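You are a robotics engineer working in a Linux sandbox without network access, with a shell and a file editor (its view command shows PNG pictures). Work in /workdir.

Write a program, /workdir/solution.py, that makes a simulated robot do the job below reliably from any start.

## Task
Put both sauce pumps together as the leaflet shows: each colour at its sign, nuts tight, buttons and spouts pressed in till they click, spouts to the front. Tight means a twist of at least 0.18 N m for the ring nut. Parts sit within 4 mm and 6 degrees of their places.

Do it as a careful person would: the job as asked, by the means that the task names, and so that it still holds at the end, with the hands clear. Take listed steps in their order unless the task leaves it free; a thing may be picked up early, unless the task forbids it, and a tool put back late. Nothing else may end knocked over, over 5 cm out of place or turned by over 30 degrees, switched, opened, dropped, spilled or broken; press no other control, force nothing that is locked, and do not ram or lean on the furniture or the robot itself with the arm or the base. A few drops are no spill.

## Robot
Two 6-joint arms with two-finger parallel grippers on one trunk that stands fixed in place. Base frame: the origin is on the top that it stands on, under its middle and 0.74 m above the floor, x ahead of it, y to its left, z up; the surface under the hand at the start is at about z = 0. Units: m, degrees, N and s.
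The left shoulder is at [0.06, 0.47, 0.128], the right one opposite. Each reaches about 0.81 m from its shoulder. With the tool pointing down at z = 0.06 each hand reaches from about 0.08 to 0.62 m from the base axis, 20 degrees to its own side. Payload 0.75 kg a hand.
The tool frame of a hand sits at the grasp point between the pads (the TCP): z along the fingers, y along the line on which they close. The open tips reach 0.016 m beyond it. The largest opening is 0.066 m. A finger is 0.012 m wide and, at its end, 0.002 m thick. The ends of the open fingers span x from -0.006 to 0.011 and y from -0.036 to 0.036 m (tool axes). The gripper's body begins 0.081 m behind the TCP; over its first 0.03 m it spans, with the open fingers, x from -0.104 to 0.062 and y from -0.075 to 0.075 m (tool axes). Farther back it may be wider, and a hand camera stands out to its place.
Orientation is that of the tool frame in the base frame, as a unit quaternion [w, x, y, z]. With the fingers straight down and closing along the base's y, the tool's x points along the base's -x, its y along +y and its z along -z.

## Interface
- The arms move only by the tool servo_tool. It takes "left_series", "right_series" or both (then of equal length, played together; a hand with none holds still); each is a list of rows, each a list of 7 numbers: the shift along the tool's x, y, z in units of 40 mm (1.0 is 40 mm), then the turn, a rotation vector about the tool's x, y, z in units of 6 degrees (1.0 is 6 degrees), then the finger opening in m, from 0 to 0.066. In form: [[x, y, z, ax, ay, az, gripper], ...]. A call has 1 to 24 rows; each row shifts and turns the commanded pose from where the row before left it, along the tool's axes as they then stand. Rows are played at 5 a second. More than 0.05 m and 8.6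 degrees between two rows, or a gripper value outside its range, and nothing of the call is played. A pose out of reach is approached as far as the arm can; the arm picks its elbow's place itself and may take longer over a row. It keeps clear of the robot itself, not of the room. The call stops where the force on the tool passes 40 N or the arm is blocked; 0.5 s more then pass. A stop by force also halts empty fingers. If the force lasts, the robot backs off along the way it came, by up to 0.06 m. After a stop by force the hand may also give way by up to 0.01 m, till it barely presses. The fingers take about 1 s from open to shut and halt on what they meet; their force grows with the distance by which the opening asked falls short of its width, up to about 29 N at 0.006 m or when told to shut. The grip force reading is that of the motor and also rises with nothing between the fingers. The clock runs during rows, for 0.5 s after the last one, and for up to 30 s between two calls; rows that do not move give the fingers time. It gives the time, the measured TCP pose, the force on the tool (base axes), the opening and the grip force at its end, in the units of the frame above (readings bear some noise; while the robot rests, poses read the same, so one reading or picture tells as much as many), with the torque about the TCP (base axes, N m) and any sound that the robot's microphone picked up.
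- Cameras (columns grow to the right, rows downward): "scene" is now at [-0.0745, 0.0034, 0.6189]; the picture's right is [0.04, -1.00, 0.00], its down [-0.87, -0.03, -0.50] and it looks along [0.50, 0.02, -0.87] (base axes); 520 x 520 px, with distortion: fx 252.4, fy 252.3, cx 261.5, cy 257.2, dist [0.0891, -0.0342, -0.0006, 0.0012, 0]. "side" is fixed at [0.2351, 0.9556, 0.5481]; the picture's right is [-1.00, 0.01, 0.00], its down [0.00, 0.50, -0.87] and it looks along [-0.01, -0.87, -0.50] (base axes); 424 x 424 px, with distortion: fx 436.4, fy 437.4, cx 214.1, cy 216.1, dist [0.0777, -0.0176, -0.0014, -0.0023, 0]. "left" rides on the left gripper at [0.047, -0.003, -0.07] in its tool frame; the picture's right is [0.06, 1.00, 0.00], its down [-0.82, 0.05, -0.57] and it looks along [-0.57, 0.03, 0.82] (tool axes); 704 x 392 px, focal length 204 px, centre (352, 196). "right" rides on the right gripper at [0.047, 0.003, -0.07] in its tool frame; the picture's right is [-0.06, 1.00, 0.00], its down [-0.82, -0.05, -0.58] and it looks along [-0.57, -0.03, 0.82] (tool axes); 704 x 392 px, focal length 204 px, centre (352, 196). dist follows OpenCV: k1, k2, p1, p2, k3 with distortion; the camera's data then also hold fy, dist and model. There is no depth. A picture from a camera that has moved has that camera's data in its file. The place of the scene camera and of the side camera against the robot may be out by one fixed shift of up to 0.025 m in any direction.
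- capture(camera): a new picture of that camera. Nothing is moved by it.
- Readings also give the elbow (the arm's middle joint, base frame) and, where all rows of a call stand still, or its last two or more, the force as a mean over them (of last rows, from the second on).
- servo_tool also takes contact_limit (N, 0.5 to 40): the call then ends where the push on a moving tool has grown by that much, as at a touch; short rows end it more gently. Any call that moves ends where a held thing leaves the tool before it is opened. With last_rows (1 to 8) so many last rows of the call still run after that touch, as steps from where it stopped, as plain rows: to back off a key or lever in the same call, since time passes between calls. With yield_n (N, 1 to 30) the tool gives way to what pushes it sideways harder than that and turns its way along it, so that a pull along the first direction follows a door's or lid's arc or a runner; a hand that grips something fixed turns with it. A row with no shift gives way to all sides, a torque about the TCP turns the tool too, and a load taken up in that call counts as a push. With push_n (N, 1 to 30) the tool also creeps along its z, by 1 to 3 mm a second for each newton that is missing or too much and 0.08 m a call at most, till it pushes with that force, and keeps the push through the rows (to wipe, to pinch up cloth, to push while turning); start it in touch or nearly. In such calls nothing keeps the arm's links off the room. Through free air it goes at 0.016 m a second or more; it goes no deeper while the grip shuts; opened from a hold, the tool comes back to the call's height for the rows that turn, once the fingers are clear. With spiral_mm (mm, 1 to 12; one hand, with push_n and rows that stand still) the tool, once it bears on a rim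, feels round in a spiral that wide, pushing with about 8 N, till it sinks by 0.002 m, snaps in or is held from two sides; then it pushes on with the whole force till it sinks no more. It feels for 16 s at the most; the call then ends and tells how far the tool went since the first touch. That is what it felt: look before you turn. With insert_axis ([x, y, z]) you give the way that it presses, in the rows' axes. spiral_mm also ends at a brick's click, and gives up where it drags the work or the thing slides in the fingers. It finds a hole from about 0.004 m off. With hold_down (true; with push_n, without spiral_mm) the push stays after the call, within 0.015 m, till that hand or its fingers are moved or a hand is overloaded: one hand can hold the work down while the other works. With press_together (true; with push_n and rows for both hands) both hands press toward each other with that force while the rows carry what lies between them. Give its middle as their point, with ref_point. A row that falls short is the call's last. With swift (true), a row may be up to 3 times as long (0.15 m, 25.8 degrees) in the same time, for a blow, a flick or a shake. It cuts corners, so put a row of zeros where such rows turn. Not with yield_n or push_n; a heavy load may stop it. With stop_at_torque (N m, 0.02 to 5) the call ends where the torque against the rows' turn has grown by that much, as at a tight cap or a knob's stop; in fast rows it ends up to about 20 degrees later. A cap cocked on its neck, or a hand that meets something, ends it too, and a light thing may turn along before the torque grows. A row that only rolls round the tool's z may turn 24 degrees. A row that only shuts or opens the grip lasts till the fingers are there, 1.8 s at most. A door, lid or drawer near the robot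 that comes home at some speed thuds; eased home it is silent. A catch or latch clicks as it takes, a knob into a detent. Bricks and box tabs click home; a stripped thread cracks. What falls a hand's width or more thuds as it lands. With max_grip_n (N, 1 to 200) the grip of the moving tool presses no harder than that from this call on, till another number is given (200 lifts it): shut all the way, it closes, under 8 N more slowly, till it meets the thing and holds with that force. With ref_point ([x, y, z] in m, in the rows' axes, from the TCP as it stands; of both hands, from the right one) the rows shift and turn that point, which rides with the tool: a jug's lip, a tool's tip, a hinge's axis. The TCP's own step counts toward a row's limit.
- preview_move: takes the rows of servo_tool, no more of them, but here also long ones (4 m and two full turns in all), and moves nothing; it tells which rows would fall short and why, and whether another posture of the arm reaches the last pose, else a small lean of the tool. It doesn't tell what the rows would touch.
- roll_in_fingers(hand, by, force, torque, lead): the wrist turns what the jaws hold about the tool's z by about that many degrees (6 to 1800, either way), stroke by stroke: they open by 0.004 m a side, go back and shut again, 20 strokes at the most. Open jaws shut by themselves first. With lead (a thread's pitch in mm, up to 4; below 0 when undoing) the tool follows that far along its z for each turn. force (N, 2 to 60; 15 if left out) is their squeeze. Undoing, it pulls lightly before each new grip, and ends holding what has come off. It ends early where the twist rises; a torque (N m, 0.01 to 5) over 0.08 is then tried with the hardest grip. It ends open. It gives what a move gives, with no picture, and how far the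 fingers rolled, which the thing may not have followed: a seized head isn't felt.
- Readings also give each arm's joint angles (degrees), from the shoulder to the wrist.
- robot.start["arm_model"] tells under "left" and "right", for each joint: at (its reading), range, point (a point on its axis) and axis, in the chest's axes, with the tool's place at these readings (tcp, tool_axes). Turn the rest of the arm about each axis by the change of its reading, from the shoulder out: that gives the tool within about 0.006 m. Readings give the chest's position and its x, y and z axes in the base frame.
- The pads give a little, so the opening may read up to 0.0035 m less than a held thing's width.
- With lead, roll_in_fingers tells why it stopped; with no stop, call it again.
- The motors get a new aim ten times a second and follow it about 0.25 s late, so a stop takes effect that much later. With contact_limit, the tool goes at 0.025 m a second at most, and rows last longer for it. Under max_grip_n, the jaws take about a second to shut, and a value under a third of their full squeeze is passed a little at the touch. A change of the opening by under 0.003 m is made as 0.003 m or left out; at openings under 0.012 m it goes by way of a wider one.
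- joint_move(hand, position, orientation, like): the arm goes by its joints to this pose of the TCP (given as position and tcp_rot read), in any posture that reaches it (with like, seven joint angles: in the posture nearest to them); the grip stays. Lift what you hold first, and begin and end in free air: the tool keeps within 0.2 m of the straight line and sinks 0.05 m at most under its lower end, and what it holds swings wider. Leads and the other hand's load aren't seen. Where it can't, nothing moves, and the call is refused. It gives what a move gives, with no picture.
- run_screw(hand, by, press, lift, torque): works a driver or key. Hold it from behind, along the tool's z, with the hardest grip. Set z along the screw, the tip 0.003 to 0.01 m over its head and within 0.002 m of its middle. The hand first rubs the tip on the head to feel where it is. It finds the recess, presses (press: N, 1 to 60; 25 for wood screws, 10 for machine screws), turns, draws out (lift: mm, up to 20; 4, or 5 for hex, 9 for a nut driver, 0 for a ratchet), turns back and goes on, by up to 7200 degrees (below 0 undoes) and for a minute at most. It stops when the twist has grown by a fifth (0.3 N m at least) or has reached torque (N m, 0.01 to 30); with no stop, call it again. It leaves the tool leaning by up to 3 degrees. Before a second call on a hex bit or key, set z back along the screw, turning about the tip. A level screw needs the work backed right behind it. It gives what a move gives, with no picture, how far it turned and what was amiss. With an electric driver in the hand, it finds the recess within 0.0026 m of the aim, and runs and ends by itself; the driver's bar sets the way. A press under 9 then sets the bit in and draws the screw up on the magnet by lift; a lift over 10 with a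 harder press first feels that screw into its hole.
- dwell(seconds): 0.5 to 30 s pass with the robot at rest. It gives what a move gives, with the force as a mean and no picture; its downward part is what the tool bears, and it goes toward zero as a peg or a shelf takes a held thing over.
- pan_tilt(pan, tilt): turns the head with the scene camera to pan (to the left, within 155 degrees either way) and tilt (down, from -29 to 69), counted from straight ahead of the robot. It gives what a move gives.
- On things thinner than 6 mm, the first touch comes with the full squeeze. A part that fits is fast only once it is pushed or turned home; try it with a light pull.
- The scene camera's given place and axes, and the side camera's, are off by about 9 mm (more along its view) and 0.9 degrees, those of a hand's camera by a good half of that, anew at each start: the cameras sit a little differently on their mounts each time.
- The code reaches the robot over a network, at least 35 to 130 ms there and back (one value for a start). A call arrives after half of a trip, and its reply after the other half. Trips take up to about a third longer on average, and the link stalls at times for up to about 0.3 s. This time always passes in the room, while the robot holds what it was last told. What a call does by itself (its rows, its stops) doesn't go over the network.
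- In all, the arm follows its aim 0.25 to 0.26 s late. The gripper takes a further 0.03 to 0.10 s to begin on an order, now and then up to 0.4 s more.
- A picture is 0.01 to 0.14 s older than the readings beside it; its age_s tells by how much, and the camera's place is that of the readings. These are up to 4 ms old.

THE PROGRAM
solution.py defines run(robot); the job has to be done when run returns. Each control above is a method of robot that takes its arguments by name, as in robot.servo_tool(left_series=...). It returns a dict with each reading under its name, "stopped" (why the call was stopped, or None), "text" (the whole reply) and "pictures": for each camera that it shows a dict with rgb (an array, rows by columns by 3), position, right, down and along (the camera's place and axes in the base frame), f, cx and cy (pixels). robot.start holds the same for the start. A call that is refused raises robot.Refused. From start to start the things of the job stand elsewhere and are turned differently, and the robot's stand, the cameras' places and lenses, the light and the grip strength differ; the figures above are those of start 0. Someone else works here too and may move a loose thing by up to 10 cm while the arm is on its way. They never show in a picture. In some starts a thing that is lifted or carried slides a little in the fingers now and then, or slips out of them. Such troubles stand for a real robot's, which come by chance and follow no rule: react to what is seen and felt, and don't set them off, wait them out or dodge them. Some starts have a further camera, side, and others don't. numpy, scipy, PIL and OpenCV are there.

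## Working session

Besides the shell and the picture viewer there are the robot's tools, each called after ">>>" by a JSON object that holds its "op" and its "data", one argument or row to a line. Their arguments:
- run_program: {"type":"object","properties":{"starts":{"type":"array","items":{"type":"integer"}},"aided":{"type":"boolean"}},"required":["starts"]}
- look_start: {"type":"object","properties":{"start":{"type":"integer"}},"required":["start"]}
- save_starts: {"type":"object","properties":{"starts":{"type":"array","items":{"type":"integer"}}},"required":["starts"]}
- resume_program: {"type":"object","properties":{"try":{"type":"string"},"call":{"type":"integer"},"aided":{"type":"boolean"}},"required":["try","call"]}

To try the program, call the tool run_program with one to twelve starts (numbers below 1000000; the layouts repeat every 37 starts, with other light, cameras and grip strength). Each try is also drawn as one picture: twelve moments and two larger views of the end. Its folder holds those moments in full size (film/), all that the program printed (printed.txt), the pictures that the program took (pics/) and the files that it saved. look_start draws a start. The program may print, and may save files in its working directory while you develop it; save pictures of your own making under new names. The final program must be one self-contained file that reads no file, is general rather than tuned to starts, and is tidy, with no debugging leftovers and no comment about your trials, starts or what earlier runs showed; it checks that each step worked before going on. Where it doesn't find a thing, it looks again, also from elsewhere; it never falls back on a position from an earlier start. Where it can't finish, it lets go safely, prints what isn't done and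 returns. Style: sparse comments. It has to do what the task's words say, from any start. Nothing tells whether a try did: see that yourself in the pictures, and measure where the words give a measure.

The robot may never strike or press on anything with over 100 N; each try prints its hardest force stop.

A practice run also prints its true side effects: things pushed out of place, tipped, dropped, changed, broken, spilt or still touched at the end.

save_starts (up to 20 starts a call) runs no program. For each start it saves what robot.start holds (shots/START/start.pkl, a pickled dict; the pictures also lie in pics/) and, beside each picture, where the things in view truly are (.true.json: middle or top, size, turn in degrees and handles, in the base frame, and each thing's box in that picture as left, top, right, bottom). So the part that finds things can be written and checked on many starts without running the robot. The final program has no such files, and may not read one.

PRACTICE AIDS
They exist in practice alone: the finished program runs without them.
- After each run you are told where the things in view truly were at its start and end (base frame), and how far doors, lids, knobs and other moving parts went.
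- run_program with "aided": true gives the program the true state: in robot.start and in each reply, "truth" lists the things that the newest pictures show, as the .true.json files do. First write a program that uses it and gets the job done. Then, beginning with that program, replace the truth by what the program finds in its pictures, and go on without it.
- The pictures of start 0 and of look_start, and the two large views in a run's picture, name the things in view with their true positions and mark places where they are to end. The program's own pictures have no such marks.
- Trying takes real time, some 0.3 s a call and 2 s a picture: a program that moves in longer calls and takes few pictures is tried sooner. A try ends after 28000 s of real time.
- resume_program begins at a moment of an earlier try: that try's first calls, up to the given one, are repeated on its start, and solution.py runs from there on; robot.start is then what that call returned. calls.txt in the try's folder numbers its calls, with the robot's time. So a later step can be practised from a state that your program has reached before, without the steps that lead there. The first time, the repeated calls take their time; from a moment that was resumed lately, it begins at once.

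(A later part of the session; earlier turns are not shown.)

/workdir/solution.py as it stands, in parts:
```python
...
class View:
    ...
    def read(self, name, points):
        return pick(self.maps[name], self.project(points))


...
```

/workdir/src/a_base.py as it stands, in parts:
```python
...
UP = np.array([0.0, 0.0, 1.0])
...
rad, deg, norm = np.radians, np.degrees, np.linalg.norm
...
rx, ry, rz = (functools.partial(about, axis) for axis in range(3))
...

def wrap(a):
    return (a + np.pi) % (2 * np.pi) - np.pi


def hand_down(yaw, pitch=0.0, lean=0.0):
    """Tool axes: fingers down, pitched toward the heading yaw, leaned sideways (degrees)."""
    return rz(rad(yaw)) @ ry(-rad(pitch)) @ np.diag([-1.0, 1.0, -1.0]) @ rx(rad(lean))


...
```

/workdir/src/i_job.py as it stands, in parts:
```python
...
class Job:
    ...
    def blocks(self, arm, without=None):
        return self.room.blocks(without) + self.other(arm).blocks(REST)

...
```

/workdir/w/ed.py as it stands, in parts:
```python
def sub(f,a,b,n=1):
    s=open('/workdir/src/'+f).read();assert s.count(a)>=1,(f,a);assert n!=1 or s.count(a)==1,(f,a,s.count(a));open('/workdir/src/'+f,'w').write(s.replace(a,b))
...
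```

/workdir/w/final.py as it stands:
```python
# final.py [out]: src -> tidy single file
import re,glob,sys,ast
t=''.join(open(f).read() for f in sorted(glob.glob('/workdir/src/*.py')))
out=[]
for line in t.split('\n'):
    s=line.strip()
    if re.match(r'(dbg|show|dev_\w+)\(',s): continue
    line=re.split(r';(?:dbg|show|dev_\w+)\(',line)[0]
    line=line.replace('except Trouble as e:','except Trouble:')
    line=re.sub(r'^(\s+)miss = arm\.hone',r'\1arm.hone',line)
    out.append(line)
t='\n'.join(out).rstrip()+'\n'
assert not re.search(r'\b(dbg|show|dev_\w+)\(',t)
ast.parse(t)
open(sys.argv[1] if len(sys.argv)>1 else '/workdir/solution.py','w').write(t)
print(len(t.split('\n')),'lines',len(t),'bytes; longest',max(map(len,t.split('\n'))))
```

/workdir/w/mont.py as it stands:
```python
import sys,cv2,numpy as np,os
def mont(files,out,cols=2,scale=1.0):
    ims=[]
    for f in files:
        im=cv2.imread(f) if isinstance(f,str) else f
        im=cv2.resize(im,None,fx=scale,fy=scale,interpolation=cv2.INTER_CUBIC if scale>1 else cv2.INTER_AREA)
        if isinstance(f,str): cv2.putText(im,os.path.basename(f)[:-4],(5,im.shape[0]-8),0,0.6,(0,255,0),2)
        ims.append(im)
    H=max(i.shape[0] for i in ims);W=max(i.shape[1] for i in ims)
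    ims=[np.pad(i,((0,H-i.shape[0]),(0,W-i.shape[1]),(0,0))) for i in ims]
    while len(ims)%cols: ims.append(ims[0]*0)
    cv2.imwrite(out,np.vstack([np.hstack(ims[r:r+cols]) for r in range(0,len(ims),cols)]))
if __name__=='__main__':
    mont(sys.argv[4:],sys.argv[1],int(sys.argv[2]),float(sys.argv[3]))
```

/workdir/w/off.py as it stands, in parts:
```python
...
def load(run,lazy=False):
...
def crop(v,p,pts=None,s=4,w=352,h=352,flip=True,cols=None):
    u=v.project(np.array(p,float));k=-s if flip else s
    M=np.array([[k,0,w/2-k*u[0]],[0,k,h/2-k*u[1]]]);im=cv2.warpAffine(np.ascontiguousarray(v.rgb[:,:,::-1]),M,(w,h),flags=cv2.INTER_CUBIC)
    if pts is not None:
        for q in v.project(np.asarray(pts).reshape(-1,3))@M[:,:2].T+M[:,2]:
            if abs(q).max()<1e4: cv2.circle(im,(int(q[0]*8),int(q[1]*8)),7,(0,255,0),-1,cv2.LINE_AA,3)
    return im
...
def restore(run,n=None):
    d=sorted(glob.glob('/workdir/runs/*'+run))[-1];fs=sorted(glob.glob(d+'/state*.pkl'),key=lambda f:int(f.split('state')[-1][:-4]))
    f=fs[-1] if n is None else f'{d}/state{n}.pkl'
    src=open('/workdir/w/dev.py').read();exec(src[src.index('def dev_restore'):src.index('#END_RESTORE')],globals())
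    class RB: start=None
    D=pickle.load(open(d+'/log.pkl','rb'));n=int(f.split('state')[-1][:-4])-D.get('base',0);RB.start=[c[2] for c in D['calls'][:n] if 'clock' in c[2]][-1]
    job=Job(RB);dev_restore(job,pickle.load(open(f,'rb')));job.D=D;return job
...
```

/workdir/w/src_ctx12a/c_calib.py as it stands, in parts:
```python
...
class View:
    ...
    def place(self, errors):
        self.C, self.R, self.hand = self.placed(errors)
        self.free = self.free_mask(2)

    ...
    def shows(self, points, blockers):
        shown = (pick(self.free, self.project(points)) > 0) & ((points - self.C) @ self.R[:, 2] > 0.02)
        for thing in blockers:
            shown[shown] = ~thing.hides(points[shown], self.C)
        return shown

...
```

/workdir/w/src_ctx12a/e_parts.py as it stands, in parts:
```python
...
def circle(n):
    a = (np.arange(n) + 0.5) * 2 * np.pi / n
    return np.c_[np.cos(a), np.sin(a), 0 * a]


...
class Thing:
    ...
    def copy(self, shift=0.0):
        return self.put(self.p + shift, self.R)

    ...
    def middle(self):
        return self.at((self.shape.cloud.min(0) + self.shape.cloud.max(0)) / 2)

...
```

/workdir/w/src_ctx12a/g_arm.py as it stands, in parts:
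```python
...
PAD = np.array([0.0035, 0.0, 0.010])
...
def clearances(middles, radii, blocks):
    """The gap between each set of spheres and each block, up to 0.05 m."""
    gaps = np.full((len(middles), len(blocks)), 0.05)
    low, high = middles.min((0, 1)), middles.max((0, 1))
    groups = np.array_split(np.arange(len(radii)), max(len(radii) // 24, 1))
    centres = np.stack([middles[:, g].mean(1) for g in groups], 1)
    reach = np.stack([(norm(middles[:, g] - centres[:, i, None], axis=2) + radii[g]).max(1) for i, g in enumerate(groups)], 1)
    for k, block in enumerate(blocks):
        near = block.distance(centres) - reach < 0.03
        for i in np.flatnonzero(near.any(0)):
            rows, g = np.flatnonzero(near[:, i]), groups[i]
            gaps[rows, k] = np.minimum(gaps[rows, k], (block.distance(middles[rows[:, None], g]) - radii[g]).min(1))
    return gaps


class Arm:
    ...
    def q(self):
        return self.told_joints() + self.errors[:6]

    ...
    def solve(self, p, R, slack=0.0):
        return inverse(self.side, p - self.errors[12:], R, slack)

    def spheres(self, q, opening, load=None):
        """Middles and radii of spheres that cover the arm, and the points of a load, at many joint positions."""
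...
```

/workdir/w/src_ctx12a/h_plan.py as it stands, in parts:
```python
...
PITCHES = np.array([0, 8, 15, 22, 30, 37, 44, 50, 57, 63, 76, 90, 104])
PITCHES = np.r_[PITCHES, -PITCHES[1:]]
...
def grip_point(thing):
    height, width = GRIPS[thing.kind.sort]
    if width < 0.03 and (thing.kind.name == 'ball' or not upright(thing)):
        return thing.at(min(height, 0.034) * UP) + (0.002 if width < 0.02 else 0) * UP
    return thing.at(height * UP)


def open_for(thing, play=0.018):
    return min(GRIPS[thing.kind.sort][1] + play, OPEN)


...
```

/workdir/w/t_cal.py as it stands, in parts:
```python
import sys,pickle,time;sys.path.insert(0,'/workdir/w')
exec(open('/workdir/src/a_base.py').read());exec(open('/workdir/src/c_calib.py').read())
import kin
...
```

```bash
cd /workdir; python3 - <<'X'
exec(open('/workdir/w/ed.py').read())
sub('a_base.py','''def wrap(a):
    return (a + np.pi) % (2 * np.pi) - np.pi


''','')
sub('g_arm.py',"    low, high = middles.min((0, 1)), middles.max((0, 1))\n","")
X
grep -n "wrap(" w/*.py | head -3; python3 w/final.py; cp solution.py w/final_a.py
```

```text
2026 lines 101756 bytes; longest 138
```

>>> {"op": "run_program", "data": {
  "starts": [106,108,110,101,103,104,100]
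}}

```text
start 106: the program ran to its end; ended at 1246 s after 653 calls; force stops 0; side effects: none; picture: runs/040_start106/film.png
truly, at the start (base frame, m): sauce stand middle [0.314, -0.029, 0.071], turned -99.0 degrees; pump barrel middle [0.412, 0.382, 0.054], turned -86.0 degrees; valve ball middle [0.438, 0.283, 0.016], turned 91.0 degrees; pump spring middle [0.364, 0.274, 0.033], turned 152.0 degrees; red plunger middle [0.384, -0.37, 0.04], turned 104.0 degrees; pump barrel middle [0.454, -0.324, 0.054], turned -143.0 degrees; valve ball middle [0.224, -0.396, 0.008], turned -132.0 degrees; pump spring middle [0.301, -0.426, 0.033], turned -75.0 degrees; yellow plunger middle [0.206, 0.273, 0.032], turned -128.0 degrees; ring nut middle [0.289, 0.359, 0.022], turned -86.0 degrees; red pump button middle [0.295, 0.283, 0.022], turned -86.0 degrees; spout middle [0.395, 0.204, 0.044], turned -86.0 degrees; ring nut middle [0.308, -0.249, 0.022], turned -92.0 degrees; yellow pump button middle [0.306, -0.326, 0.022], turned -92.0 degrees; spout middle [0.397, -0.415, 0.043], turned -92.0 degrees; purple parts tray middle [0.361, -0.326, 0.015], turned -92.0 degrees
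truly, at the end (base frame, m): sauce stand middle [0.314, -0.029, 0.071], turned -99.0 degrees; pump barrel middle [0.337, 0.028, 0.107], turned -135.0 degrees; pump spring middle [0.337, 0.028, 0.096], turned 135.0 degrees; red plunger middle [0.337, 0.028, 0.153], turned -131.0 degrees; pump barrel middle [0.32, -0.091, 0.107], turned -136.0 degrees; pump spring middle [0.32, -0.091, 0.096], turned -27.0 degrees; yellow plunger middle [0.32, -0.091, 0.153], turned 119.0 degrees; ring nut middle [0.338, 0.028, 0.143], turned -73.0 degrees; red pump button middle [0.337, 0.028, 0.188], turned -93.0 degrees; spout middle [0.247, 0.041, 0.162], turned -98.0 degrees; ring nut middle [0.32, -0.091, 0.143], turned 11.0 degrees; yellow pump button middle [0.32, -0.091, 0.188], turned -62.0 degrees; spout middle [0.229, -0.077, 0.162], turned -98.0 degrees; purple parts tray middle [0.36, -0.326, 0.015], turned -92.0 degrees; grey parts tray middle [0.35, 0.288, 0.015], turned -86.0 degrees; sauce pump leaflet middle [0.603, 0.372, 0.133], turned -92.0 degrees
Trying again: the spout has left the fingers
Both pumps are put together.

start 108: the program ran to its end; ended at 1131 s after 587 calls; force stops 0; side effects: none; picture: runs/040_start108/film.png
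truly, at the start (base frame, m): sauce stand middle [0.297, 0.013, 0.071], turned -15.0 degrees; pump barrel middle [0.436, 0.282, 0.054], turned 59.0 degrees; valve ball middle [0.212, 0.225, 0.019], turned 122.0 degrees; pump spring middle [0.353, 0.326, 0.033], turned -106.0 degrees; red plunger middle [0.43, -0.295, 0.04], turned -22.0 degrees; pump barrel middle [0.28, -0.366, 0.054], turned 173.0 degrees; valve ball middle [0.206, -0.226, 0.008], turned -174.0 degrees; pump spring middle [0.348, -0.19, 0.033], turned -159.0 degrees; yellow plunger middle [0.327, 0.264, 0.04], turned -102.0 degrees; ring nut middle [0.294, 0.373, 0.022], turned -97.0 degrees; red pump button middle [0.284, 0.297, 0.022], turned -97.0 degrees; spout middle [0.367, 0.199, 0.044], turned -97.0 degrees; ring nut middle [0.283, -0.207, 0.022], turned -94.0 degrees; yellow pump button middle [0.277, -0.284, 0.022], turned -94.0 degrees; spout middle [0.366, -0.376, 0.044], turned -94.0 degrees; grey parts tray middle [0.339, 0.292, 0.015], turned -97.0 degrees
truly, at the end (base frame, m): sauce stand middle [0.297, 0.013, 0.071], turned -15.0 degrees; pump barrel middle [0.243, 0.042, 0.107], turned 13.0 degrees; valve ball middle [0.243, 0.042, 0.073], turned -33.0 degrees; pump spring middle [0.358, 0.012, 0.096], turned -115.0 degrees; red plunger middle [0.243, 0.042, 0.153], turned 14.0 degrees; pump barrel middle [0.359, 0.012, 0.107], turned 64.0 degrees; valve ball middle [0.359, 0.012, 0.073], turned 58.0 degrees; pump spring middle [0.243, 0.042, 0.096], turned -128.0 degrees; yellow plunger middle [0.359, 0.012, 0.153], turned -125.0 degrees; ring nut middle [0.359, 0.012, 0.143], turned -85.0 degrees; red pump button middle [0.243, 0.042, 0.188], turned -179.0 degrees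; spout middle [0.22, -0.046, 0.162], turned -14.0 degrees; ring nut middle [0.243, 0.043, 0.143], turned -119.0 degrees; yellow pump button middle [0.359, 0.012, 0.188], turned -86.0 degrees; spout middle [0.335, -0.077, 0.162], turned -16.0 degrees; grey parts tray middle [0.339, 0.292, 0.015], turned -97.0 degrees
Both pumps are put together.

start 110: the program ran to its end; ended at 1149 s after 572 calls; force stops 0; side effects: none; picture: runs/040_start110/film.png
truly, at the start (base frame, m): sauce stand middle [0.21, -0.02, 0.071], turned 8.0 degrees; pump barrel middle [0.371, 0.347, 0.054], turned 11.0 degrees; valve ball middle [0.449, 0.343, 0.016], turned -59.0 degrees; pump spring middle [0.387, 0.205, 0.033], turned 104.0 degrees; red plunger middle [0.342, -0.274, 0.04], turned 116.0 degrees; pump barrel middle [0.472, -0.175, 0.046], turned -56.0 degrees; valve ball middle [0.402, -0.561, 0.008], turned -49.0 degrees; pump spring middle [0.406, -0.242, 0.033], turned 95.0 degrees; yellow plunger middle [0.412, 0.266, 0.04], turned -174.0 degrees; ring nut middle [0.282, 0.34, 0.022], turned 114.0 degrees; red pump button middle [0.295, 0.265, 0.022], turned -60.0 degrees; spout middle [0.397, 0.167, 0.044], turned -90.0 degrees; ring nut middle [0.285, -0.235, 0.022], turned -90.0 degrees; yellow pump button middle [0.285, -0.312, 0.022], turned -90.0 degrees; spout middle [0.379, -0.398, 0.044], turned -90.0 degrees; purple parts tray middle [0.34, -0.31, 0.015], turned -90.0 degrees
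truly, at the end (base frame, m): sauce stand middle [0.21, -0.02, 0.071], turned 8.0 degrees; pump barrel middle [0.268, 0.004, 0.107], turned -26.0 degrees; valve ball middle [0.267, 0.004, 0.073], turned -127.0 degrees; pump spring middle [0.268, 0.004, 0.096], turned 122.0 degrees; red plunger middle [0.149, -0.012, 0.153], turned 153.0 degrees; pump barrel middle [0.149, -0.013, 0.107], turned -18.0 degrees; pump spring middle [0.149, -0.013, 0.096], turned 131.0 degrees; yellow plunger middle [0.268, 0.003, 0.153], turned 148.0 degrees; ring nut middle [0.268, 0.003, 0.143], turned 88.0 degrees; red pump button middle [0.149, -0.012, 0.188], turned -113.0 degrees; spout middle [0.16, -0.104, 0.162], turned 7.0 degrees; ring nut middle [0.149, -0.013, 0.143], turned -101.0 degrees; yellow pump button middle [0.268, 0.003, 0.188], turned -54.0 degrees; spout middle [0.279, -0.088, 0.162], turned 7.0 degrees; purple parts tray middle [0.34, -0.31, 0.015], turned -90.0 degrees; grey parts tray middle [0.357, 0.255, 0.015], turned -90.0 degrees
Both pumps are put together.

start 101: the program ran to its end; ended at 1097 s after 569 calls; force stops 0; side effects: none; picture: runs/040_start101/film.png
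truly, at the start (base frame, m): sauce stand middle [0.228, 0.117, 0.071], turned 8.0 degrees; pump barrel middle [0.402, 0.457, 0.054], turned -63.0 degrees; valve ball middle [0.183, 0.309, 0.019], turned -168.0 degrees; pump spring middle [0.361, 0.403, 0.033], turned 19.0 degrees; red plunger middle [0.304, -0.255, 0.04], turned 177.0 degrees; pump barrel middle [0.399, -0.178, 0.054], turned 36.0 degrees; valve ball middle [0.165, -0.263, 0.016], turned -151.0 degrees; pump spring middle [0.326, -0.189, 0.033], turned -134.0 degrees; yellow plunger middle [0.312, 0.365, 0.04], turned 136.0 degrees; ring nut middle [0.249, 0.438, 0.022], turned -90.0 degrees; red pump button middle [0.23, 0.357, 0.022], turned 119.0 degrees; spout middle [0.343, 0.275, 0.044], turned -90.0 degrees; ring nut middle [0.254, -0.123, 0.022], turned -104.0 degrees; yellow pump button middle [0.236, -0.215, 0.022], turned -78.0 degrees; spout middle [0.308, -0.303, 0.044], turned -104.0 degrees; grey parts tray middle [0.303, 0.363, 0.015], turned -90.0 degrees
truly, at the end (base frame, m): sauce stand middle [0.228, 0.117, 0.071], turned 8.0 degrees; pump barrel middle [0.285, 0.14, 0.107], turned -140.0 degrees; valve ball middle [0.285, 0.14, 0.073], turned 82.0 degrees; pump spring middle [0.284, 0.14, 0.096], turned -38.0 degrees; red plunger middle [0.166, 0.123, 0.153], turned -24.0 degrees; pump barrel middle [0.166, 0.123, 0.107], turned 59.0 degrees; valve ball middle [0.166, 0.123, 0.073], turned 147.0 degrees; pump spring middle [0.166, 0.123, 0.096], turned -113.0 degrees; yellow plunger middle [0.285, 0.139, 0.153], turned 106.0 degrees; ring nut middle [0.167, 0.123, 0.143], turned -130.0 degrees; red pump button middle [0.166, 0.123, 0.188], turned 67.0 degrees; spout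 middle [0.299, 0.049, 0.162], turned 8.0 degrees; ring nut middle [0.286, 0.14, 0.143], turned -114.0 degrees; yellow pump button middle [0.285, 0.139, 0.188], turned 34.0 degrees; spout middle [0.18, 0.032, 0.162], turned 8.0 degrees; grey parts tray middle [0.303, 0.363, 0.015], turned -90.0 degrees
Both pumps are put together.

start 103: the program ran to its end; ended at 1252 s after 620 calls; force stops 0; side effects: none; picture: runs/040_start103/film.png
truly, at the start (base frame, m): sauce stand middle [0.231, 0.035, 0.071], turned 8.0 degrees; pump barrel middle [0.387, 0.379, 0.054], turned -134.0 degrees; valve ball middle [0.371, 0.28, 0.016], turned -46.0 degrees; pump spring middle [0.445, 0.262, 0.033], turned 32.0 degrees; red plunger middle [0.205, -0.152, 0.032], turned 87.0 degrees; pump barrel middle [0.369, -0.205, 0.054], turned 5.0 degrees; valve ball middle [0.433, -0.39, 0.008], turned -143.0 degrees; pump spring middle [0.444, -0.216, 0.033], turned 70.0 degrees; yellow plunger middle [0.244, 0.382, 0.041], turned 84.0 degrees; ring nut middle [0.299, 0.342, 0.022], turned 90.0 degrees; red pump button middle [0.293, 0.282, 0.022], turned -90.0 degrees; spout middle [0.387, 0.197, 0.044], turned -90.0 degrees; ring nut middle [0.298, -0.191, 0.022], turned -86.0 degrees; yellow pump button middle [0.304, -0.268, 0.022], turned -86.0 degrees; spout middle [0.405, -0.347, 0.044], turned -86.0 degrees; grey parts tray middle [0.348, 0.285, 0.015], turned -90.0 degrees
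truly, at the end (base frame, m): sauce stand middle [0.231, 0.035, 0.071], turned 8.0 degrees; pump barrel middle [0.289, 0.059, 0.107], turned -172.0 degrees; pump spring middle [0.289, 0.059, 0.096], turned 45.0 degrees; red plunger middle [0.17, 0.041, 0.153], turned 102.0 degrees; pump barrel middle [0.17, 0.041, 0.107], turned 50.0 degrees; pump spring middle [0.17, 0.04, 0.096], turned 110.0 degrees; yellow plunger middle [0.289, 0.059, 0.153], turned 45.0 degrees; ring nut middle [0.288, 0.059, 0.143], turned 90.0 degrees; red pump button middle [0.17, 0.041, 0.188], turned -141.0 degrees; spout middle [0.183, -0.05, 0.162], turned 9.0 degrees; ring nut middle [0.17, 0.041, 0.143], turned -80.0 degrees; yellow pump button middle [0.289, 0.059, 0.188], turned -33.0 degrees; spout middle [0.302, -0.033, 0.162], turned 8.0 degrees; grey parts tray middle [0.347, 0.285, 0.015], turned -90.0 degrees; purple parts tray middle [0.359, -0.262, 0.015], turned -86.0 degrees; sauce pump leaflet middle [0.605, 0.403, 0.133], turned -93.0 degrees
Trying again: the nut is not where it was
Both pumps are put together.

start 104: the program ran to its end; ended at 1433 s after 736 calls; force stops 0; side effects: none; picture: runs/040_start104/film.png
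truly, at the start (base frame, m): sauce stand middle [0.215, -0.036, 0.071], turned -169.0 degrees; pump barrel middle [0.415, 0.32, 0.054], turned 2.0 degrees; valve ball middle [0.462, 0.055, 0.008], turned -25.0 degrees; pump spring middle [0.305, 0.209, 0.033], turned 176.0 degrees; red plunger middle [0.519, -0.151, 0.01], turned -30.0 degrees; pump barrel middle [0.359, -0.213, 0.054], turned 132.0 degrees; valve ball middle [0.211, -0.191, 0.008], turned -79.0 degrees; pump spring middle [0.385, -0.444, 0.025], turned 112.0 degrees; yellow plunger middle [0.359, 0.294, 0.04], turned -137.0 degrees; ring nut middle [0.283, 0.357, 0.022], turned -87.0 degrees; red pump button middle [0.287, 0.28, 0.022], turned -87.0 degrees; spout middle [0.386, 0.199, 0.044], turned -87.0 degrees; ring nut middle [0.274, -0.224, 0.022], turned -104.0 degrees; yellow pump button middle [0.285, -0.312, 0.022], turned -90.0 degrees; spout middle [0.379, -0.398, 0.043], turned -90.0 degrees; grey parts tray middle [0.342, 0.285, 0.015], turned -87.0 degrees
truly, at the end (base frame, m): sauce stand middle [0.215, -0.036, 0.071], turned -169.0 degrees; pump barrel middle [0.159, -0.062, 0.107], turned -65.0 degrees; valve ball middle [0.159, -0.062, 0.073], turned -49.0 degrees; pump spring middle [0.158, -0.062, 0.096], turned 119.0 degrees; red plunger middle [0.519, -0.151, 0.01], turned -30.0 degrees; pump barrel middle [0.277, -0.04, 0.107], turned -175.0 degrees; pump spring middle [0.277, -0.04, 0.096], turned -96.0 degrees; yellow plunger middle [0.359, 0.294, 0.04], turned -137.0 degrees; ring nut middle [0.283, 0.357, 0.022], turned -87.0 degrees; red pump button middle [0.287, 0.28, 0.022], turned -87.0 degrees; spout middle [0.386, 0.199, 0.044], turned -87.0 degrees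; ring nut middle [0.274, -0.224, 0.022], turned -104.0 degrees; yellow pump button middle [0.285, -0.312, 0.022], turned -90.0 degrees; spout middle [0.379, -0.398, 0.044], turned -90.0 degrees; purple parts tray middle [0.34, -0.31, 0.015], turned -90.0 degrees; grey parts tray middle [0.342, 0.285, 0.015], turned -87.0 degrees
Trying again: there is no way to bring the red plunger
Trying again: there is no way to bring the red plunger
Trying again: there is no way to bring the red plunger
Trying again: there is no way to bring the red plunger
Trying again: there is no way to bring the red plunger
Trying again: there is no way to bring the red plunger
Trying again: there is no way to bring the red plunger
Trying again: there is no way to bring the red plunger
Not done: plunger of the red pump, plunger of the yellow pump, nut of the red pump, nut of the yellow pump, twist of the red pump, twist of the yellow pump, button of the red pump, button of the yellow pump, spout of the red pump, spout of the yellow pump.

start 100: the program ran to its end; ended at 1143 s after 583 calls; force stops 0; side effects: none; picture: runs/040_start100/film.png
truly, at the start (base frame, m): sauce stand middle [0.265, -0.036, 0.071], turned 32.0 degrees; pump barrel middle [0.379, 0.352, 0.054], turned 1.0 degrees; valve ball middle [0.208, 0.333, 0.008], turned 91.0 degrees; pump spring middle [0.372, 0.242, 0.033], turned -140.0 degrees; red plunger middle [0.207, -0.431, 0.032], turned 169.0 degrees; pump barrel middle [0.426, -0.327, 0.054], turned -84.0 degrees; valve ball middle [0.232, -0.368, 0.019], turned 131.0 degrees; pump spring middle [0.207, -0.386, 0.025], turned 172.0 degrees; yellow plunger middle [0.156, 0.243, 0.01], turned 111.0 degrees; ring nut middle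 [0.291, 0.346, 0.022], turned -91.0 degrees; red pump button middle [0.289, 0.269, 0.022], turned -91.0 degrees; spout middle [0.381, 0.18, 0.044], turned -92.0 degrees; ring nut middle [0.293, -0.256, 0.022], turned -90.0 degrees; yellow pump button middle [0.293, -0.333, 0.022], turned -90.0 degrees; spout middle [0.388, -0.419, 0.044], turned -90.0 degrees; purple parts tray middle [0.348, -0.331, 0.015], turned -90.0 degrees
truly, at the end (base frame, m): sauce stand middle [0.265, -0.036, 0.071], turned 32.0 degrees; pump barrel middle [0.308, 0.009, 0.107], turned -40.0 degrees; valve ball middle [0.308, 0.009, 0.073], turned 2.0 degrees; pump spring middle [0.307, 0.01, 0.096], turned -140.0 degrees; red plunger middle [0.206, -0.055, 0.153], turned -65.0 degrees; pump barrel middle [0.206, -0.055, 0.107], turned -37.0 degrees; pump spring middle [0.206, -0.055, 0.096], turned -97.0 degrees; yellow plunger middle [0.308, 0.009, 0.153], turned -176.0 degrees; ring nut middle [0.308, 0.009, 0.143], turned -62.0 degrees; red pump button middle [0.206, -0.055, 0.188], turned -121.0 degrees; spout middle [0.357, -0.069, 0.162], turned 32.0 degrees; ring nut middle [0.206, -0.055, 0.143], turned -94.0 degrees; yellow pump button middle [0.308, 0.009, 0.188], turned -66.0 degrees; spout middle [0.256, -0.133, 0.162], turned 32.0 degrees; purple parts tray middle [0.35, -0.331, 0.015], turned -90.0 degrees; grey parts tray middle [0.344, 0.269, 0.015], turned -92.0 degrees
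Both pumps are put together.
```

```bash
cd /workdir; ls runs | grep -E "start(30|67)$"; ls runs/040_start104 | head; ls runs/040_start104/pics | wc -l; cat w/off.py; cat w/t18.py; cat w/t37.py; head -5 runs/040_start104/calls.txt | cut -c1-250
```

```text
035_start30
calls.txt
film
film.png
pics
printed.txt
solution.py
596
# offline helpers: exec(open('w/off.py').read())
import glob,os,pickle,time,json,sys
for _f in sorted(glob.glob('/workdir/src/*.py')): exec(compile(open(_f).read(),_f,'exec'))
np.set_printoptions(precision=2,suppress=True,linewidth=200)
sys.path.insert(0,'/workdir/w')
from mont import mont
from scipy.optimize import least_squares
def load(run,lazy=False):
    if not os.path.isdir(run): run=sorted(glob.glob('/workdir/runs/'+run))[-1]
    D=pickle.load(open(run+'/log.pkl','rb'))
    files=[f for f in glob.glob(run+'/pics/*.png') if not os.path.basename(f).startswith('000_') and ('left' in f[-10:] or 'right' in f[-10:])]
    files.sort(key=lambda f:int(os.path.basename(f).split('_')[0]))
    files=files[len(files)-len(D['views']):]
    V=[]
    for f,d in zip(files,D['views']):
        v=View.__new__(View);v.__dict__.update(d);v.file=f
        if not lazy: v.rgb=cv2.imread(f)[:,:,::-1].copy()
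        V.append(v)
        if not lazy and not hasattr(v,'free'):
            if not hasattr(v,'hand') or getattr(v,'tag','')=='grip': v.other=getattr(v,'hand',None);v.hand=forward(v.side,v.q)[:2];C,R=v.C,v.R;v.C,v.R=v.told;v.free=v.free_mask(8);v.C,v.R=C,R
            else: v.free=v.free_mask(2)
    D['run']=run
    return D,V
def draw(v,pts,s=1,im=None,col=(0,255,0),line=False):
    if im is None: im=cv2.resize(v.rgb[:,:,::-1],None,fx=s,fy=s,interpolation=cv2.INTER_CUBIC)
    uv=(v.project(np.asarray(pts).reshape(-1,3))+0.5)*s-0.5
    for u in uv:
        if abs(u).max()<1e4: cv2.circle(im,(int(u[0]*8),int(u[1]*8)),6,col,-1,cv2.LINE_AA,3)
    return im
def truth0(s): 
    T={}
    for c in('scene','left','right','side'):
        for t in json.load(open(f'/workdir/shots/{s%37}/pics/000_{c}.true.json'))['things']: T[(t['name'],tuple(t['centre']))]=t
    return list(T.values())
def samp(im,uv):
    uv=uv.astype(np.float32);return cv2.remap(im,uv[...,0].reshape(len(uv),-1),uv[...,1].reshape(len(uv),-1),cv2.INTER_CUBIC,borderMode=cv2.BORDER_REPLICATE)
def fitcirc(VV,c,r,half=None,rng=(5,3,2,1.5,1.5),sign=0,fix=None,verbose=True):
    """half: 'near'/'far' to use only part; sign: +1 brighter outside"""
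    x=np.r_[c,r].astype(float);a=np.linspace(0,2*np.pi,72,endpoint=False);e=np.c_[np.cos(a),np.sin(a),0*a]
    for k in rng:
        obs=[]
        for v in VV:
            if not hasattr(v,'fl'): v.fl=cv2.GaussianBlur(v.rgb.astype(np.float32),(0,0),0.6)
            P=x[:3]+x[3]*e;u=v.project(P);t=unit(v.project(P+1e-4*np.c_[-e[:,1],e[:,0],0*a])-u);n=np.c_[t[:,1],-t[:,0]]
            n*=np.sign(((v.project(P+1e-4*e)-u)*n).sum(1))[:,None]
            s=np.arange(-k-.5,k+.6,0.25);pr=samp(v.fl,u[:,None]+s[None,:,None]*n[:,None])
            g=pr[:,4:]-pr[:,:-4];s=s[2:-2]
            g=norm(g,axis=2) if sign==0 else sign*g.sum(2)
            j=g.argmax(1);ok=(j>0)&(j<len(s)-1)&(g.max(1)>4)&(u[:,1]>3)&(u[:,1]<170)&(u[:,0]>3)&(u[:,0]<700)
            d=(e*unit(v.C-P)).sum(1)
            if half=='near': ok&=d>0.1
            if half=='far': ok&=d<-0.1
            obs.append((v,e[ok],u[ok]+s[j[ok],None]*n[ok],n[ok]))
        def res(y):
            return np.r_[np.concatenate([((v.project(y[:3]+y[3]*ee)-u)*n).sum(1) for v,ee,u,n in obs]),[] if fix is None else [(y[i]-val)*1e5 for i,val in fix.items()]]
        o=least_squares(res,x,loss='cauchy',f_scale=0.4,x_scale=1e-3);x=o.x
    if verbose: print('c',x[:3]*1000,'D %.2f'%(x[3]*2000),'n',len(o.fun),'mad %.2f'%np.median(abs(o.fun)))
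    return x
def circ(c,r,n=48):
    a=np.linspace(0,2*np.pi,n,endpoint=False);return np.array(c)+r*np.c_[np.cos(a),np.sin(a),0*a]
def crop(v,p,pts=None,s=4,w=352,h=352,flip=True,cols=None):
    u=v.project(np.array(p,float));k=-s if flip else s
    M=np.array([[k,0,w/2-k*u[0]],[0,k,h/2-k*u[1]]]);im=cv2.warpAffine(np.ascontiguousarray(v.rgb[:,:,::-1]),M,(w,h),flags=cv2.INTER_CUBIC)
    if pts is not None:
        for q in v.project(np.asarray(pts).reshape(-1,3))@M[:,:2].T+M[:,2]:
            if abs(q).max()<1e4: cv2.circle(im,(int(q[0]*8),int(q[1]*8)),7,(0,255,0),-1,cv2.LINE_AA,3)
    return im
def ortho(v,z,x0,x1,y0,y1,res=0.001,A=np.eye(3),c=np.zeros(3)):
    X,Y=np.meshgrid(np.arange(x0,x1,res),np.arange(y1,y0,-res));P=np.dstack([X,Y,0*X])@A.T+np.r_[c[:2],z]
    u=v.project(P).astype(np.float32);return cv2.remap(np.ascontiguousarray(v.rgb[:,:,::-1]),u[...,0],u[...,1],cv2.INTER_LINEAR)
def loadba(run):
    D,V=load(run);E,CR=pickle.load(open(D['run']+'/ba.pkl','rb'));D['E2']=E
    for v,(C,R) in zip(V,CR): v.C,v.R=C,R
    return D,V
def rzmap(VV,c,rmax,z0,z1,res=0.00025):
    rs=np.arange(0.001,rmax,res);zs=np.arange(z1,z0,-res);a=np.linspace(0,2*np.pi,48,endpoint=False);e=np.c_[np.cos(a),np.sin(a),0*a]
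    S=np.zeros((len(zs),len(rs)));N=S*0+1e-9
    for v in VV:
        g=cv2.GaussianBlur(np.sqrt(v.rgb.astype(np.float32)),(0,0),0.6)
        gx,gy=cv2.Sobel(g,-1,1,0,ksize=1),cv2.Sobel(g,-1,0,1,ksize=1)
        for ee in e:
            P=np.r_[c[:2],0]+rs[None,:,None]*ee+zs[:,None,None]*UP
            u=v.project(P);t=unit(v.project(P+1e-4*np.cross(UP,ee))-u);u=u.astype(np.float32)
            X,Y=(cv2.remap(k,u[...,0],u[...,1],cv2.INTER_CUBIC) for k in (gx,gy))
            n=norm(X*t[...,1:]-Y*t[...,:1],axis=2);al=norm(X*t[...,:1]+Y*t[...,1:],axis=2)
            ok=(u[...,1]>2)&(u[...,1]<150)
            S+=ok*np.sqrt(np.maximum(n-2*al,0));N+=ok
    return S/N,rs,zs
def showrz(S,rs,zs,zref=0,k=3):
    pk=(S==ndimage.maximum_filter(S,7))&(S>0.45*S.max());o=sorted([(round(S[i,j],2),round(rs[j]*1000,1),round((zs[i]-zref)*1000,1)) for i,j in zip(*np.nonzero(pk))])[::-1][:12]
    print(' '.join(f'(r{r} z{z} {s})' for s,r,z in o))
    im=cv2.applyColorMap((S/S.max()*255).astype(np.uint8),cv2.COLORMAP_INFERNO);im=cv2.resize(im,None,fx=k,fy=k)
    res=rs[1]-rs[0]
    for r in range(5,int(rs[-1]*1000),5): cv2.putText(im,str(r),(int((r/1000-rs[0])/res*k)-6,12),0,.4,(255,255,255));cv2.line(im,(int((r/1000-rs[0])/res*k),0),(int((r/1000-rs[0])/res*k),5000),(90,90,90))
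    for z in range(-50,200,10):
        y=int((zs[0]-zref-z/1000)/res*k);cv2.line(im,(0,y),(5000,y),(90,90,90));cv2.putText(im,str(z),(0,y),0,.4,(255,255,255))
    return im
def vplane(v,c,d,s0,s1,z0,z1,k=5,grid=True):
    S,Z=np.meshgrid(np.arange(s0,s1,1/k),np.arange(z1,z0,-1/k));P=np.array(c)+S[...,None]*np.array(d)/1000+Z[...,None]*UP/1000
    u=v.project(P).astype(np.float32);im=cv2.remap(np.ascontiguousarray(v.rgb[:,:,::-1]),u[...,0],u[...,1],cv2.INTER_CUBIC)
    if grid:
      for s in range(-200,200,10):
        for z in range(-200,200,10): cv2.circle(im,(int((s-s0)*k),int((z1-z)*k)),2 if s==0 or z==0 else 1,(0,255,0),-1)
    return im

def loadcal(run):
    D,V=load(run);f=D['run']+'/cal.pkl'
    if not os.path.exists(f):
        S=[v for v in V if not hasattr(v,'tag')][:34]
        for v in S: v.place(np.zeros(15))
        pickle.dump(calibrate(S,match_features(S)),open(f,'wb'))
    D['E'],D['X']=pickle.load(open(f,'rb'))
    for v in V: v.place(D['E'][v.side])
    D['start']=int(D['run'].split('start')[-1]);return D,V
def restore(run,n=None):
    d=sorted(glob.glob('/workdir/runs/*'+run))[-1];fs=sorted(glob.glob(d+'/state*.pkl'),key=lambda f:int(f.split('state')[-1][:-4]))
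    f=fs[-1] if n is None else f'{d}/state{n}.pkl'
    src=open('/workdir/w/dev.py').read();exec(src[src.index('def dev_restore'):src.index('#END_RESTORE')],globals())
    class RB: start=None
    D=pickle.load(open(d+'/log.pkl','rb'));n=int(f.split('state')[-1][:-4])-D.get('base',0);RB.start=[c[2] for c in D['calls'][:n] if 'clock' in c[2]][-1]
    job=Job(RB);dev_restore(job,pickle.load(open(f,'rb')));job.D=D;return job
def dbg(*a): print(*a)
def show(*a,**k): pass
def dev_truth(*a): pass
def dev_error(*a): return ''
def dev_seated(*a): pass
def dev_state(*a): pass
def dev_loose(*a): return ""
exec(open('w/off.py').read())
job=restore(sys.argv[1]);rm=job.room
for t in rm.loose: print(t.kind.name,t.p)
for b in rm.fixed[1:5]: print(b.middle,b.half,deg(turn_of(b.R)))
for t in rm.loose:
    if t.kind.sort==sys.argv[2]:
        for arm in job.arms:
            bl=job.blocks(arm,t);w=takes(arm,t,bl);print(t.p,arm.name,[round(x[0],1) for x in w],'gap',[round(float(b.distance(t.p)),3) for b in bl if b.distance(t.p)<0.03])
# look_around perception replay: run state from to
exec(open('w/off.py').read())
exec(open('/workdir/w/dev.py').read().split('#END_RESTORE')[1])
run,n,a,b=sys.argv[1],*map(int,sys.argv[2:5])
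job=restore(run,n);rm=job.room
D,V=load(run,lazy=True)
def get(v):
    v=copy.copy(v);v.rgb=cv2.imread(v.file)[:,:,::-1].copy();v.place(job.arms[int(v.side<0)].errors);return v
VV=[get(v) for v in V if a<=v.call+D.get('base',0)<=b];print(len(VV))
rm.loose=[];t0=time.time();d=rm.find_parts(VV);print({k:(rm.missing(KINDS[k]),d[k][:3]) for k in WANTED if rm.missing(KINDS[k])},time.time()-t0)
for t in rm.loose: print(t.kind.name,t.p*1000,'mid',_mid(t)*1000,'tilt %.0f score %.2f'%(between(t.R[:,2],UP),t.score))
if len(sys.argv)>5:
    ims=[crop(v,t.middle,t.edges(v,[])[0],s=4,w=230,h=230) for t in rm.loose if not upright(t) for v in watching(VV,t.middle,[])[:6]]
    mont(ims,sys.argv[5],6,1)
1 0.8 s joint_move
2 3.9 s servo_tool
3 4.7 s joint_move
4 8.0 s servo_tool
5 10.9 s servo_tool
```

View /workdir/runs/040_start104/film.png

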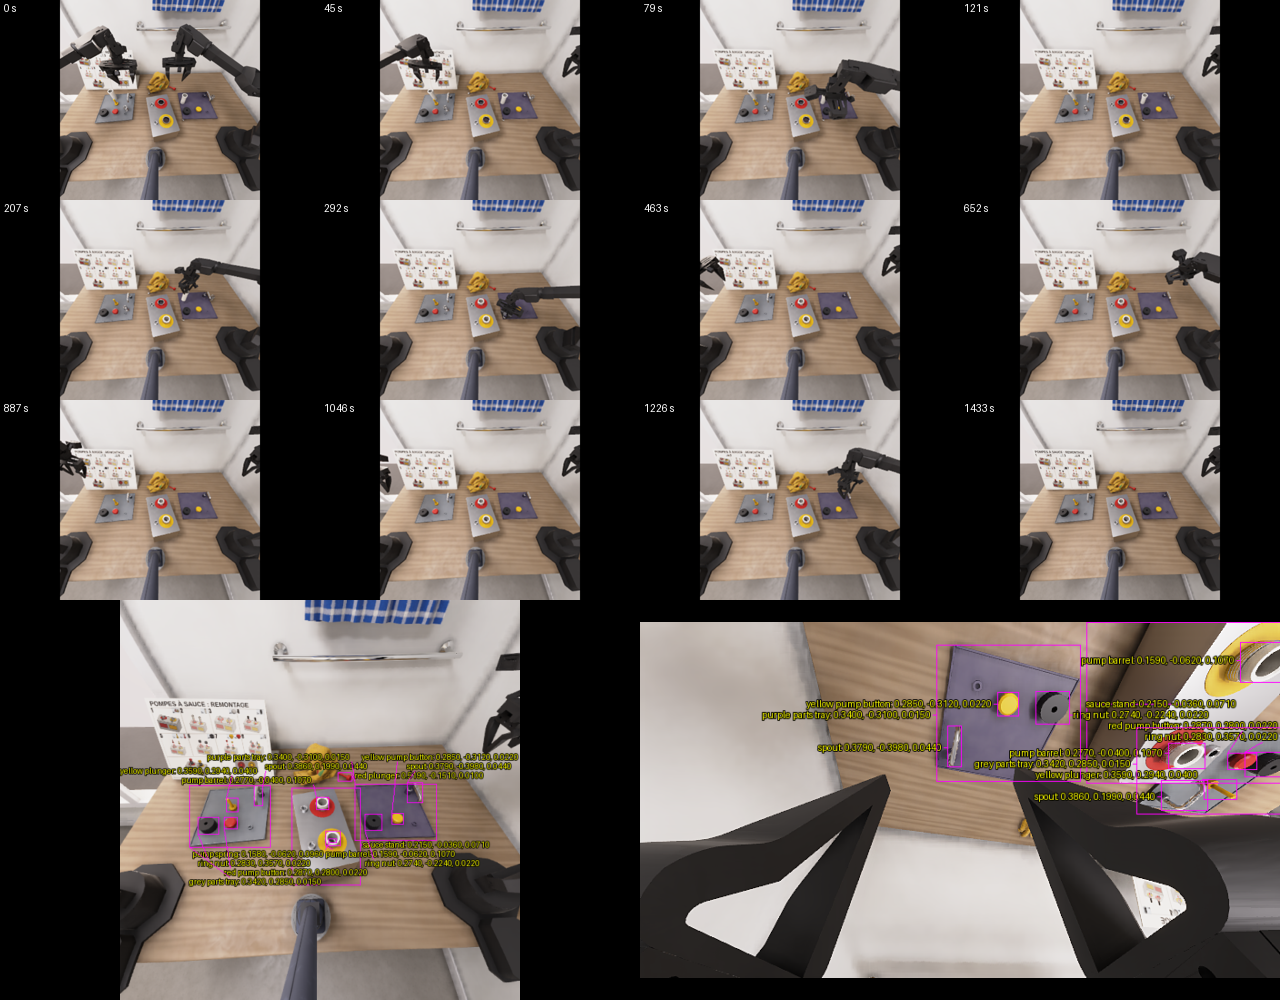

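```bash
cd /workdir; export OMP_NUM_THREADS=1; grep -E "STEP|STATE|DETOUR|take|TROUBLE" runs/035_start30/dbg.txt | head -40 | cut -c1-150; ls runs/035_start30/*.pkl
```

```text
[74] STATE 74
[74] STEP barrel yellow 0.9 [0.5, 0.4, 0.9, 0.9]
[74] take left barrel tilt 15 [0.42 0.32 0.01] 
[98] STATE 98
[98] STEP barrel red 0.5 [0.5]
[98] take right barrel tilt 0 [ 0.36 -0.21  0.01] 
[112] TROUBLE the arm was stopped on its way
[213] DETOUR? inf 2.8
[213] STEP barrel red 2.8 [inf]
[213] take right barrel tilt 11 [ 0.38 -0.24  0.02] lying
[234] STEP barrel red 0.5 [0.5]
[234] take right barrel tilt 0 [ 0.42 -0.15  0.  ] 
[257] STATE 257
[257] STEP ball yellow 2.3 [2.3, 2.3, 1.8, 1.8]
[257] take left ball tilt 30 [0.46 0.05 0.01] 
[275] STATE 275
[275] STEP ball red 1.8 [1.8]
[275] take right ball tilt 8 [ 0.21 -0.19  0.01] 
[296] STATE 296
[296] STEP spring yellow 0.7 [1.0, 0.7, 0.7, 0.7]
[296] take left spring tilt 8 [0.31 0.2  0.01] 
[321] STATE 321
[321] STEP spring red 0.7 [0.7]
[321] take right spring tilt 1 [ 0.38 -0.45 -0.  ] 
[348] STATE 348
[348] DETOUR? inf 30.5
[348] STEP plunger red 30.5 [inf, 0.3]
[348] take right red plunger tilt 7 [ 0.5  -0.17  0.01] lying
[367] DETOUR? 10.9 2.7
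[367] STEP plunger red 2.7 [0.3, 10.9]
[367] take right red plunger tilt 47 [ 0.13 -0.25  0.01] lying
[387] STEP plunger yellow 0.3 [0.3, 0.1]
[387] take left yellow plunger tilt 8 [0.36 0.29 0.01] 
[411] STATE 411
[411] STEP plunger red 0.1 [0.1]
[411] take right red plunger tilt 0 [ 0.41 -0.25  0.01] 
[445] STATE 445
[445] STEP nut yellow 0.7 [0.8, 0.7, 0.7, 0.7]
[445] take left nut tilt 8 [0.28 0.35 0.01] 
[471] STATE 471
runs/035_start30/log.pkl
runs/035_start30/state257.pkl
runs/035_start30/state275.pkl
runs/035_start30/state296.pkl
runs/035_start30/state321.pkl
runs/035_start30/state348.pkl
runs/035_start30/state411.pkl
runs/035_start30/state445.pkl
runs/035_start30/state471.pkl
runs/035_start30/state498.pkl
runs/035_start30/state564.pkl
runs/035_start30/state632.pkl
runs/035_start30/state658.pkl
runs/035_start30/state682.pkl
runs/035_start30/state713.pkl
runs/035_start30/state74.pkl
runs/035_start30/state743.pkl
runs/035_start30/state98.pkl
```

```bash
cd /workdir; export OMP_NUM_THREADS=1; cat > w/t50.py <<'X'
# why is a part hard to take: run state sort
exec(open('w/off.py').read())
job=restore(sys.argv[1],int(sys.argv[2]));rm=job.room
names={}
for i,b in enumerate(rm.fixed): names[id(b)]='fixed%d'%i
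for b in rm.cloth: names[id(b)]='cloth'
t=[t for t in rm.loose if t.kind.name==sys.argv[3]][0];print(t.p,t.R[:,2],t.middle,'floor',rm.floor)
C=np.array([[*b.middle,*b.half] for b in rm.cloth]);print(len(C),C[np.argsort(norm(C[:,:2]-t.middle[:2],axis=1))[:8]]*1000)
for b in rm.fixed[1:5]: print(b.middle,b.half)
x,y,z=t.R[:,2];axes=rz(np.arctan2(y,x))@ry(np.arccos(z))
for arm in job.arms:
    bl=job.blocks(arm,t)
    for yaw in (0,180):
        for pitch in PITCHES:
            R=axes@hand_down(yaw,pitch)
            if R[2,2]>-.5: continue
            p=grip_point(t)-R@PAD;q=np.array([arm.solve(p+r*UP,R) for r in (0,.02,.04)])
            if np.isnan(q).any(): print(arm.name,yaw,pitch,'reach');continue
            g=clearances(*arm.spheres(q,open_for(t)),bl).min(0);k=np.argsort(g)[:3]
            print(arm.name,yaw,pitch,deg(q[0]),[(names.get(id(bl[i]),'?'),round(g[i]*1000,1)) for i in k])
X
python3 w/t50.py 035_start30 348 "red plunger"; ls runs/040_start104/pics | sed -n 1,12p; ls runs/040_start104/pics | grep right | grep png | tr '\n' ' '
```

```text
[ 0.5  -0.17  0.01] [ 0.68  0.72 -0.12] [ 0.52 -0.15  0.01] floor -0.00027041869499119797
37 [[ 540.   -116.     44.86   18.     44.86]
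 [ 564.   -116.     34.86   18.     34.86]
 [ 516.    -92.     64.86   18.     64.86]
 [ 540.    -92.     64.86   18.     64.86]
 [ 564.    -92.     54.86   18.     54.86]
 [ 588.   -116.     34.86   18.     34.86]
 [ 516.    -68.     74.86   18.     74.86]
 [ 540.    -68.     74.86   18.     74.86]]
[2.72 0.   0.  ] [2. 2. 2.]
[-0.   -2.68 -0.  ] [2. 2. 2.]
[2.63 0.   2.22] [2. 2. 2.]
[0.66 0.35 0.05] [0.1  0.21 0.22]
left 0 44 reach
left 0 50 reach
left 0 57 reach
left 0 63 reach
left 0 76 reach
left 0 90 reach
left 0 104 reach
left 180 -44 reach
left 180 -50 reach
left 180 -57 reach
left 180 -63 reach
left 180 -76 reach
left 180 -90 reach
left 180 -104 reach
right 0 44 reach
right 0 50 reach
right 0 57 reach
right 0 63 reach
right 0 76 reach
right 0 90 reach
right 0 104 [ 34.48  43.94  62.58   1.59  66.72 -12.73] [('cloth', np.float64(-18.2)), ('cloth', np.float64(-8.2)), ('cloth', np.float64(-7.8))]
right 180 -44 reach
right 180 -50 reach
right 180 -57 reach
right 180 -63 reach
right 180 -76 reach
right 180 -90 reach
right 180 -104 [ 34.32  42.48  65.49   1.62  65.28 167.07] [('cloth', np.float64(-1.8)), ('cloth', np.float64(1.5)), ('cloth', np.float64(1.6))]
000_left.json
000_left.png
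000_right.json
000_right.png
000_scene.json
000_scene.png
000_side.json
000_side.png
007_left.json
007_left.png
010_left.json
010_left.png
000_right.png 051_right.png 053_right.png 056_right.png 058_right.png 061_right.png 063_right.png 066_right.png 068_right.png 071_right.png 073_right.png 076_right.png 078_right.png 081_right.png 083_right.png 086_right.png 088_right.png 090_right.png 125_right.png 129_right.png 132_right.png 134_right.png 138_right.png 141_right.png 145_right.png 173_right.png 183_right.png 189_right.png 221_right.png 227_right.png 230_right.png 233_right.png 237_right.png 241_right.png 248_right.png 292_right.png 294_right.png 296_right.png 298_right.png 302_right.png 305_right.png 307_right.png 309_right.png 311_right.png 313_right.png 316_right.png 318_right.png 321_right.png 323_right.png 325_right.png 370_right.png 372_right.png 374_right.png 376_right.png 378_right.png 380_right.png 383_right.png 385_right.png 387_right.png 389_right.png 392_right.png 395_right.png 397_right.png 399_right.png 401_right.png 403_right.png 445_right.png 447_right.png 449_right.png 451_right.png 453_right.png 455_right.png 459_right.png 461_right.png 463_right.png 465_right.png 467_right.png 470_right.png 472_right.png 474_right.png 476_right.png 478_right.png 480_right.png 524_right.png 526_right.png 528_right.png 530_right.png 532_right.png 535_right.png 537_right.png 539_right.png 541_right.png 545_right.png 547_right.png 549_right.png 551_right.png 553_right.png 556_right.png 558_right.png 600_right.png 602_right.png 604_right.png 607_right.png 609_right.png 611_right.png 613_right.png 616_right.png 618_right.png 620_right.png 622_right.png 624_right.png 627_right.png 629_right.png 631_right.png 634_right.png 677_right.png 680_right.png 682_right.png 684_right.png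 686_right.png 688_right.png 691_right.png 693_right.png 696_right.png 698_right.png 700_right.png 703_right.png 705_right.png 707_right.png 709_right.png 711_right.png 755_right.png 757_right.png 759_right.png 761_right.png 763_right.png 768_right.png 770_right.png 772_right.png 774_right.png 777_right.png 779_right.png 781_right.png 783_right.png 785_right.png 787_right.png 790_right.png 
```

```bash
cd /workdir; export OMP_NUM_THREADS=1; cat > w/t51.py <<'X'
exec(open('w/off.py').read())
D,V=load('035_start30',lazy=True);job=restore('035_start30',348)
P=np.array([.52,-.15,.01]);ims=[]
def get(v):
    v=copy.copy(v);v.rgb=cv2.imread(v.file)[:,:,::-1].copy();v.place(job.arms[int(v.side<0)].errors);return v
C=np.vstack([b.middle*[1,1,0]+circle(16)*b.half[0] for b in job.room.cloth])
VV=[v for v in V if v.call<360 and norm(v.C-P)<.33]
VV=[get(v) for v in VV];VV=[v for v in VV if v.shows(P[None],[])[0]];VV.sort(key=lambda v:norm(v.C-P))
mont([crop(v,P+[0,.03,0],s=2,w=420,h=380) for v in VV[:5]]+[crop(VV[0],P+[0,.03,0],C,s=2,w=420,h=380)],'w/a.png',3,1)
X
python3 w/t51.py
```

```text
(no output)
```

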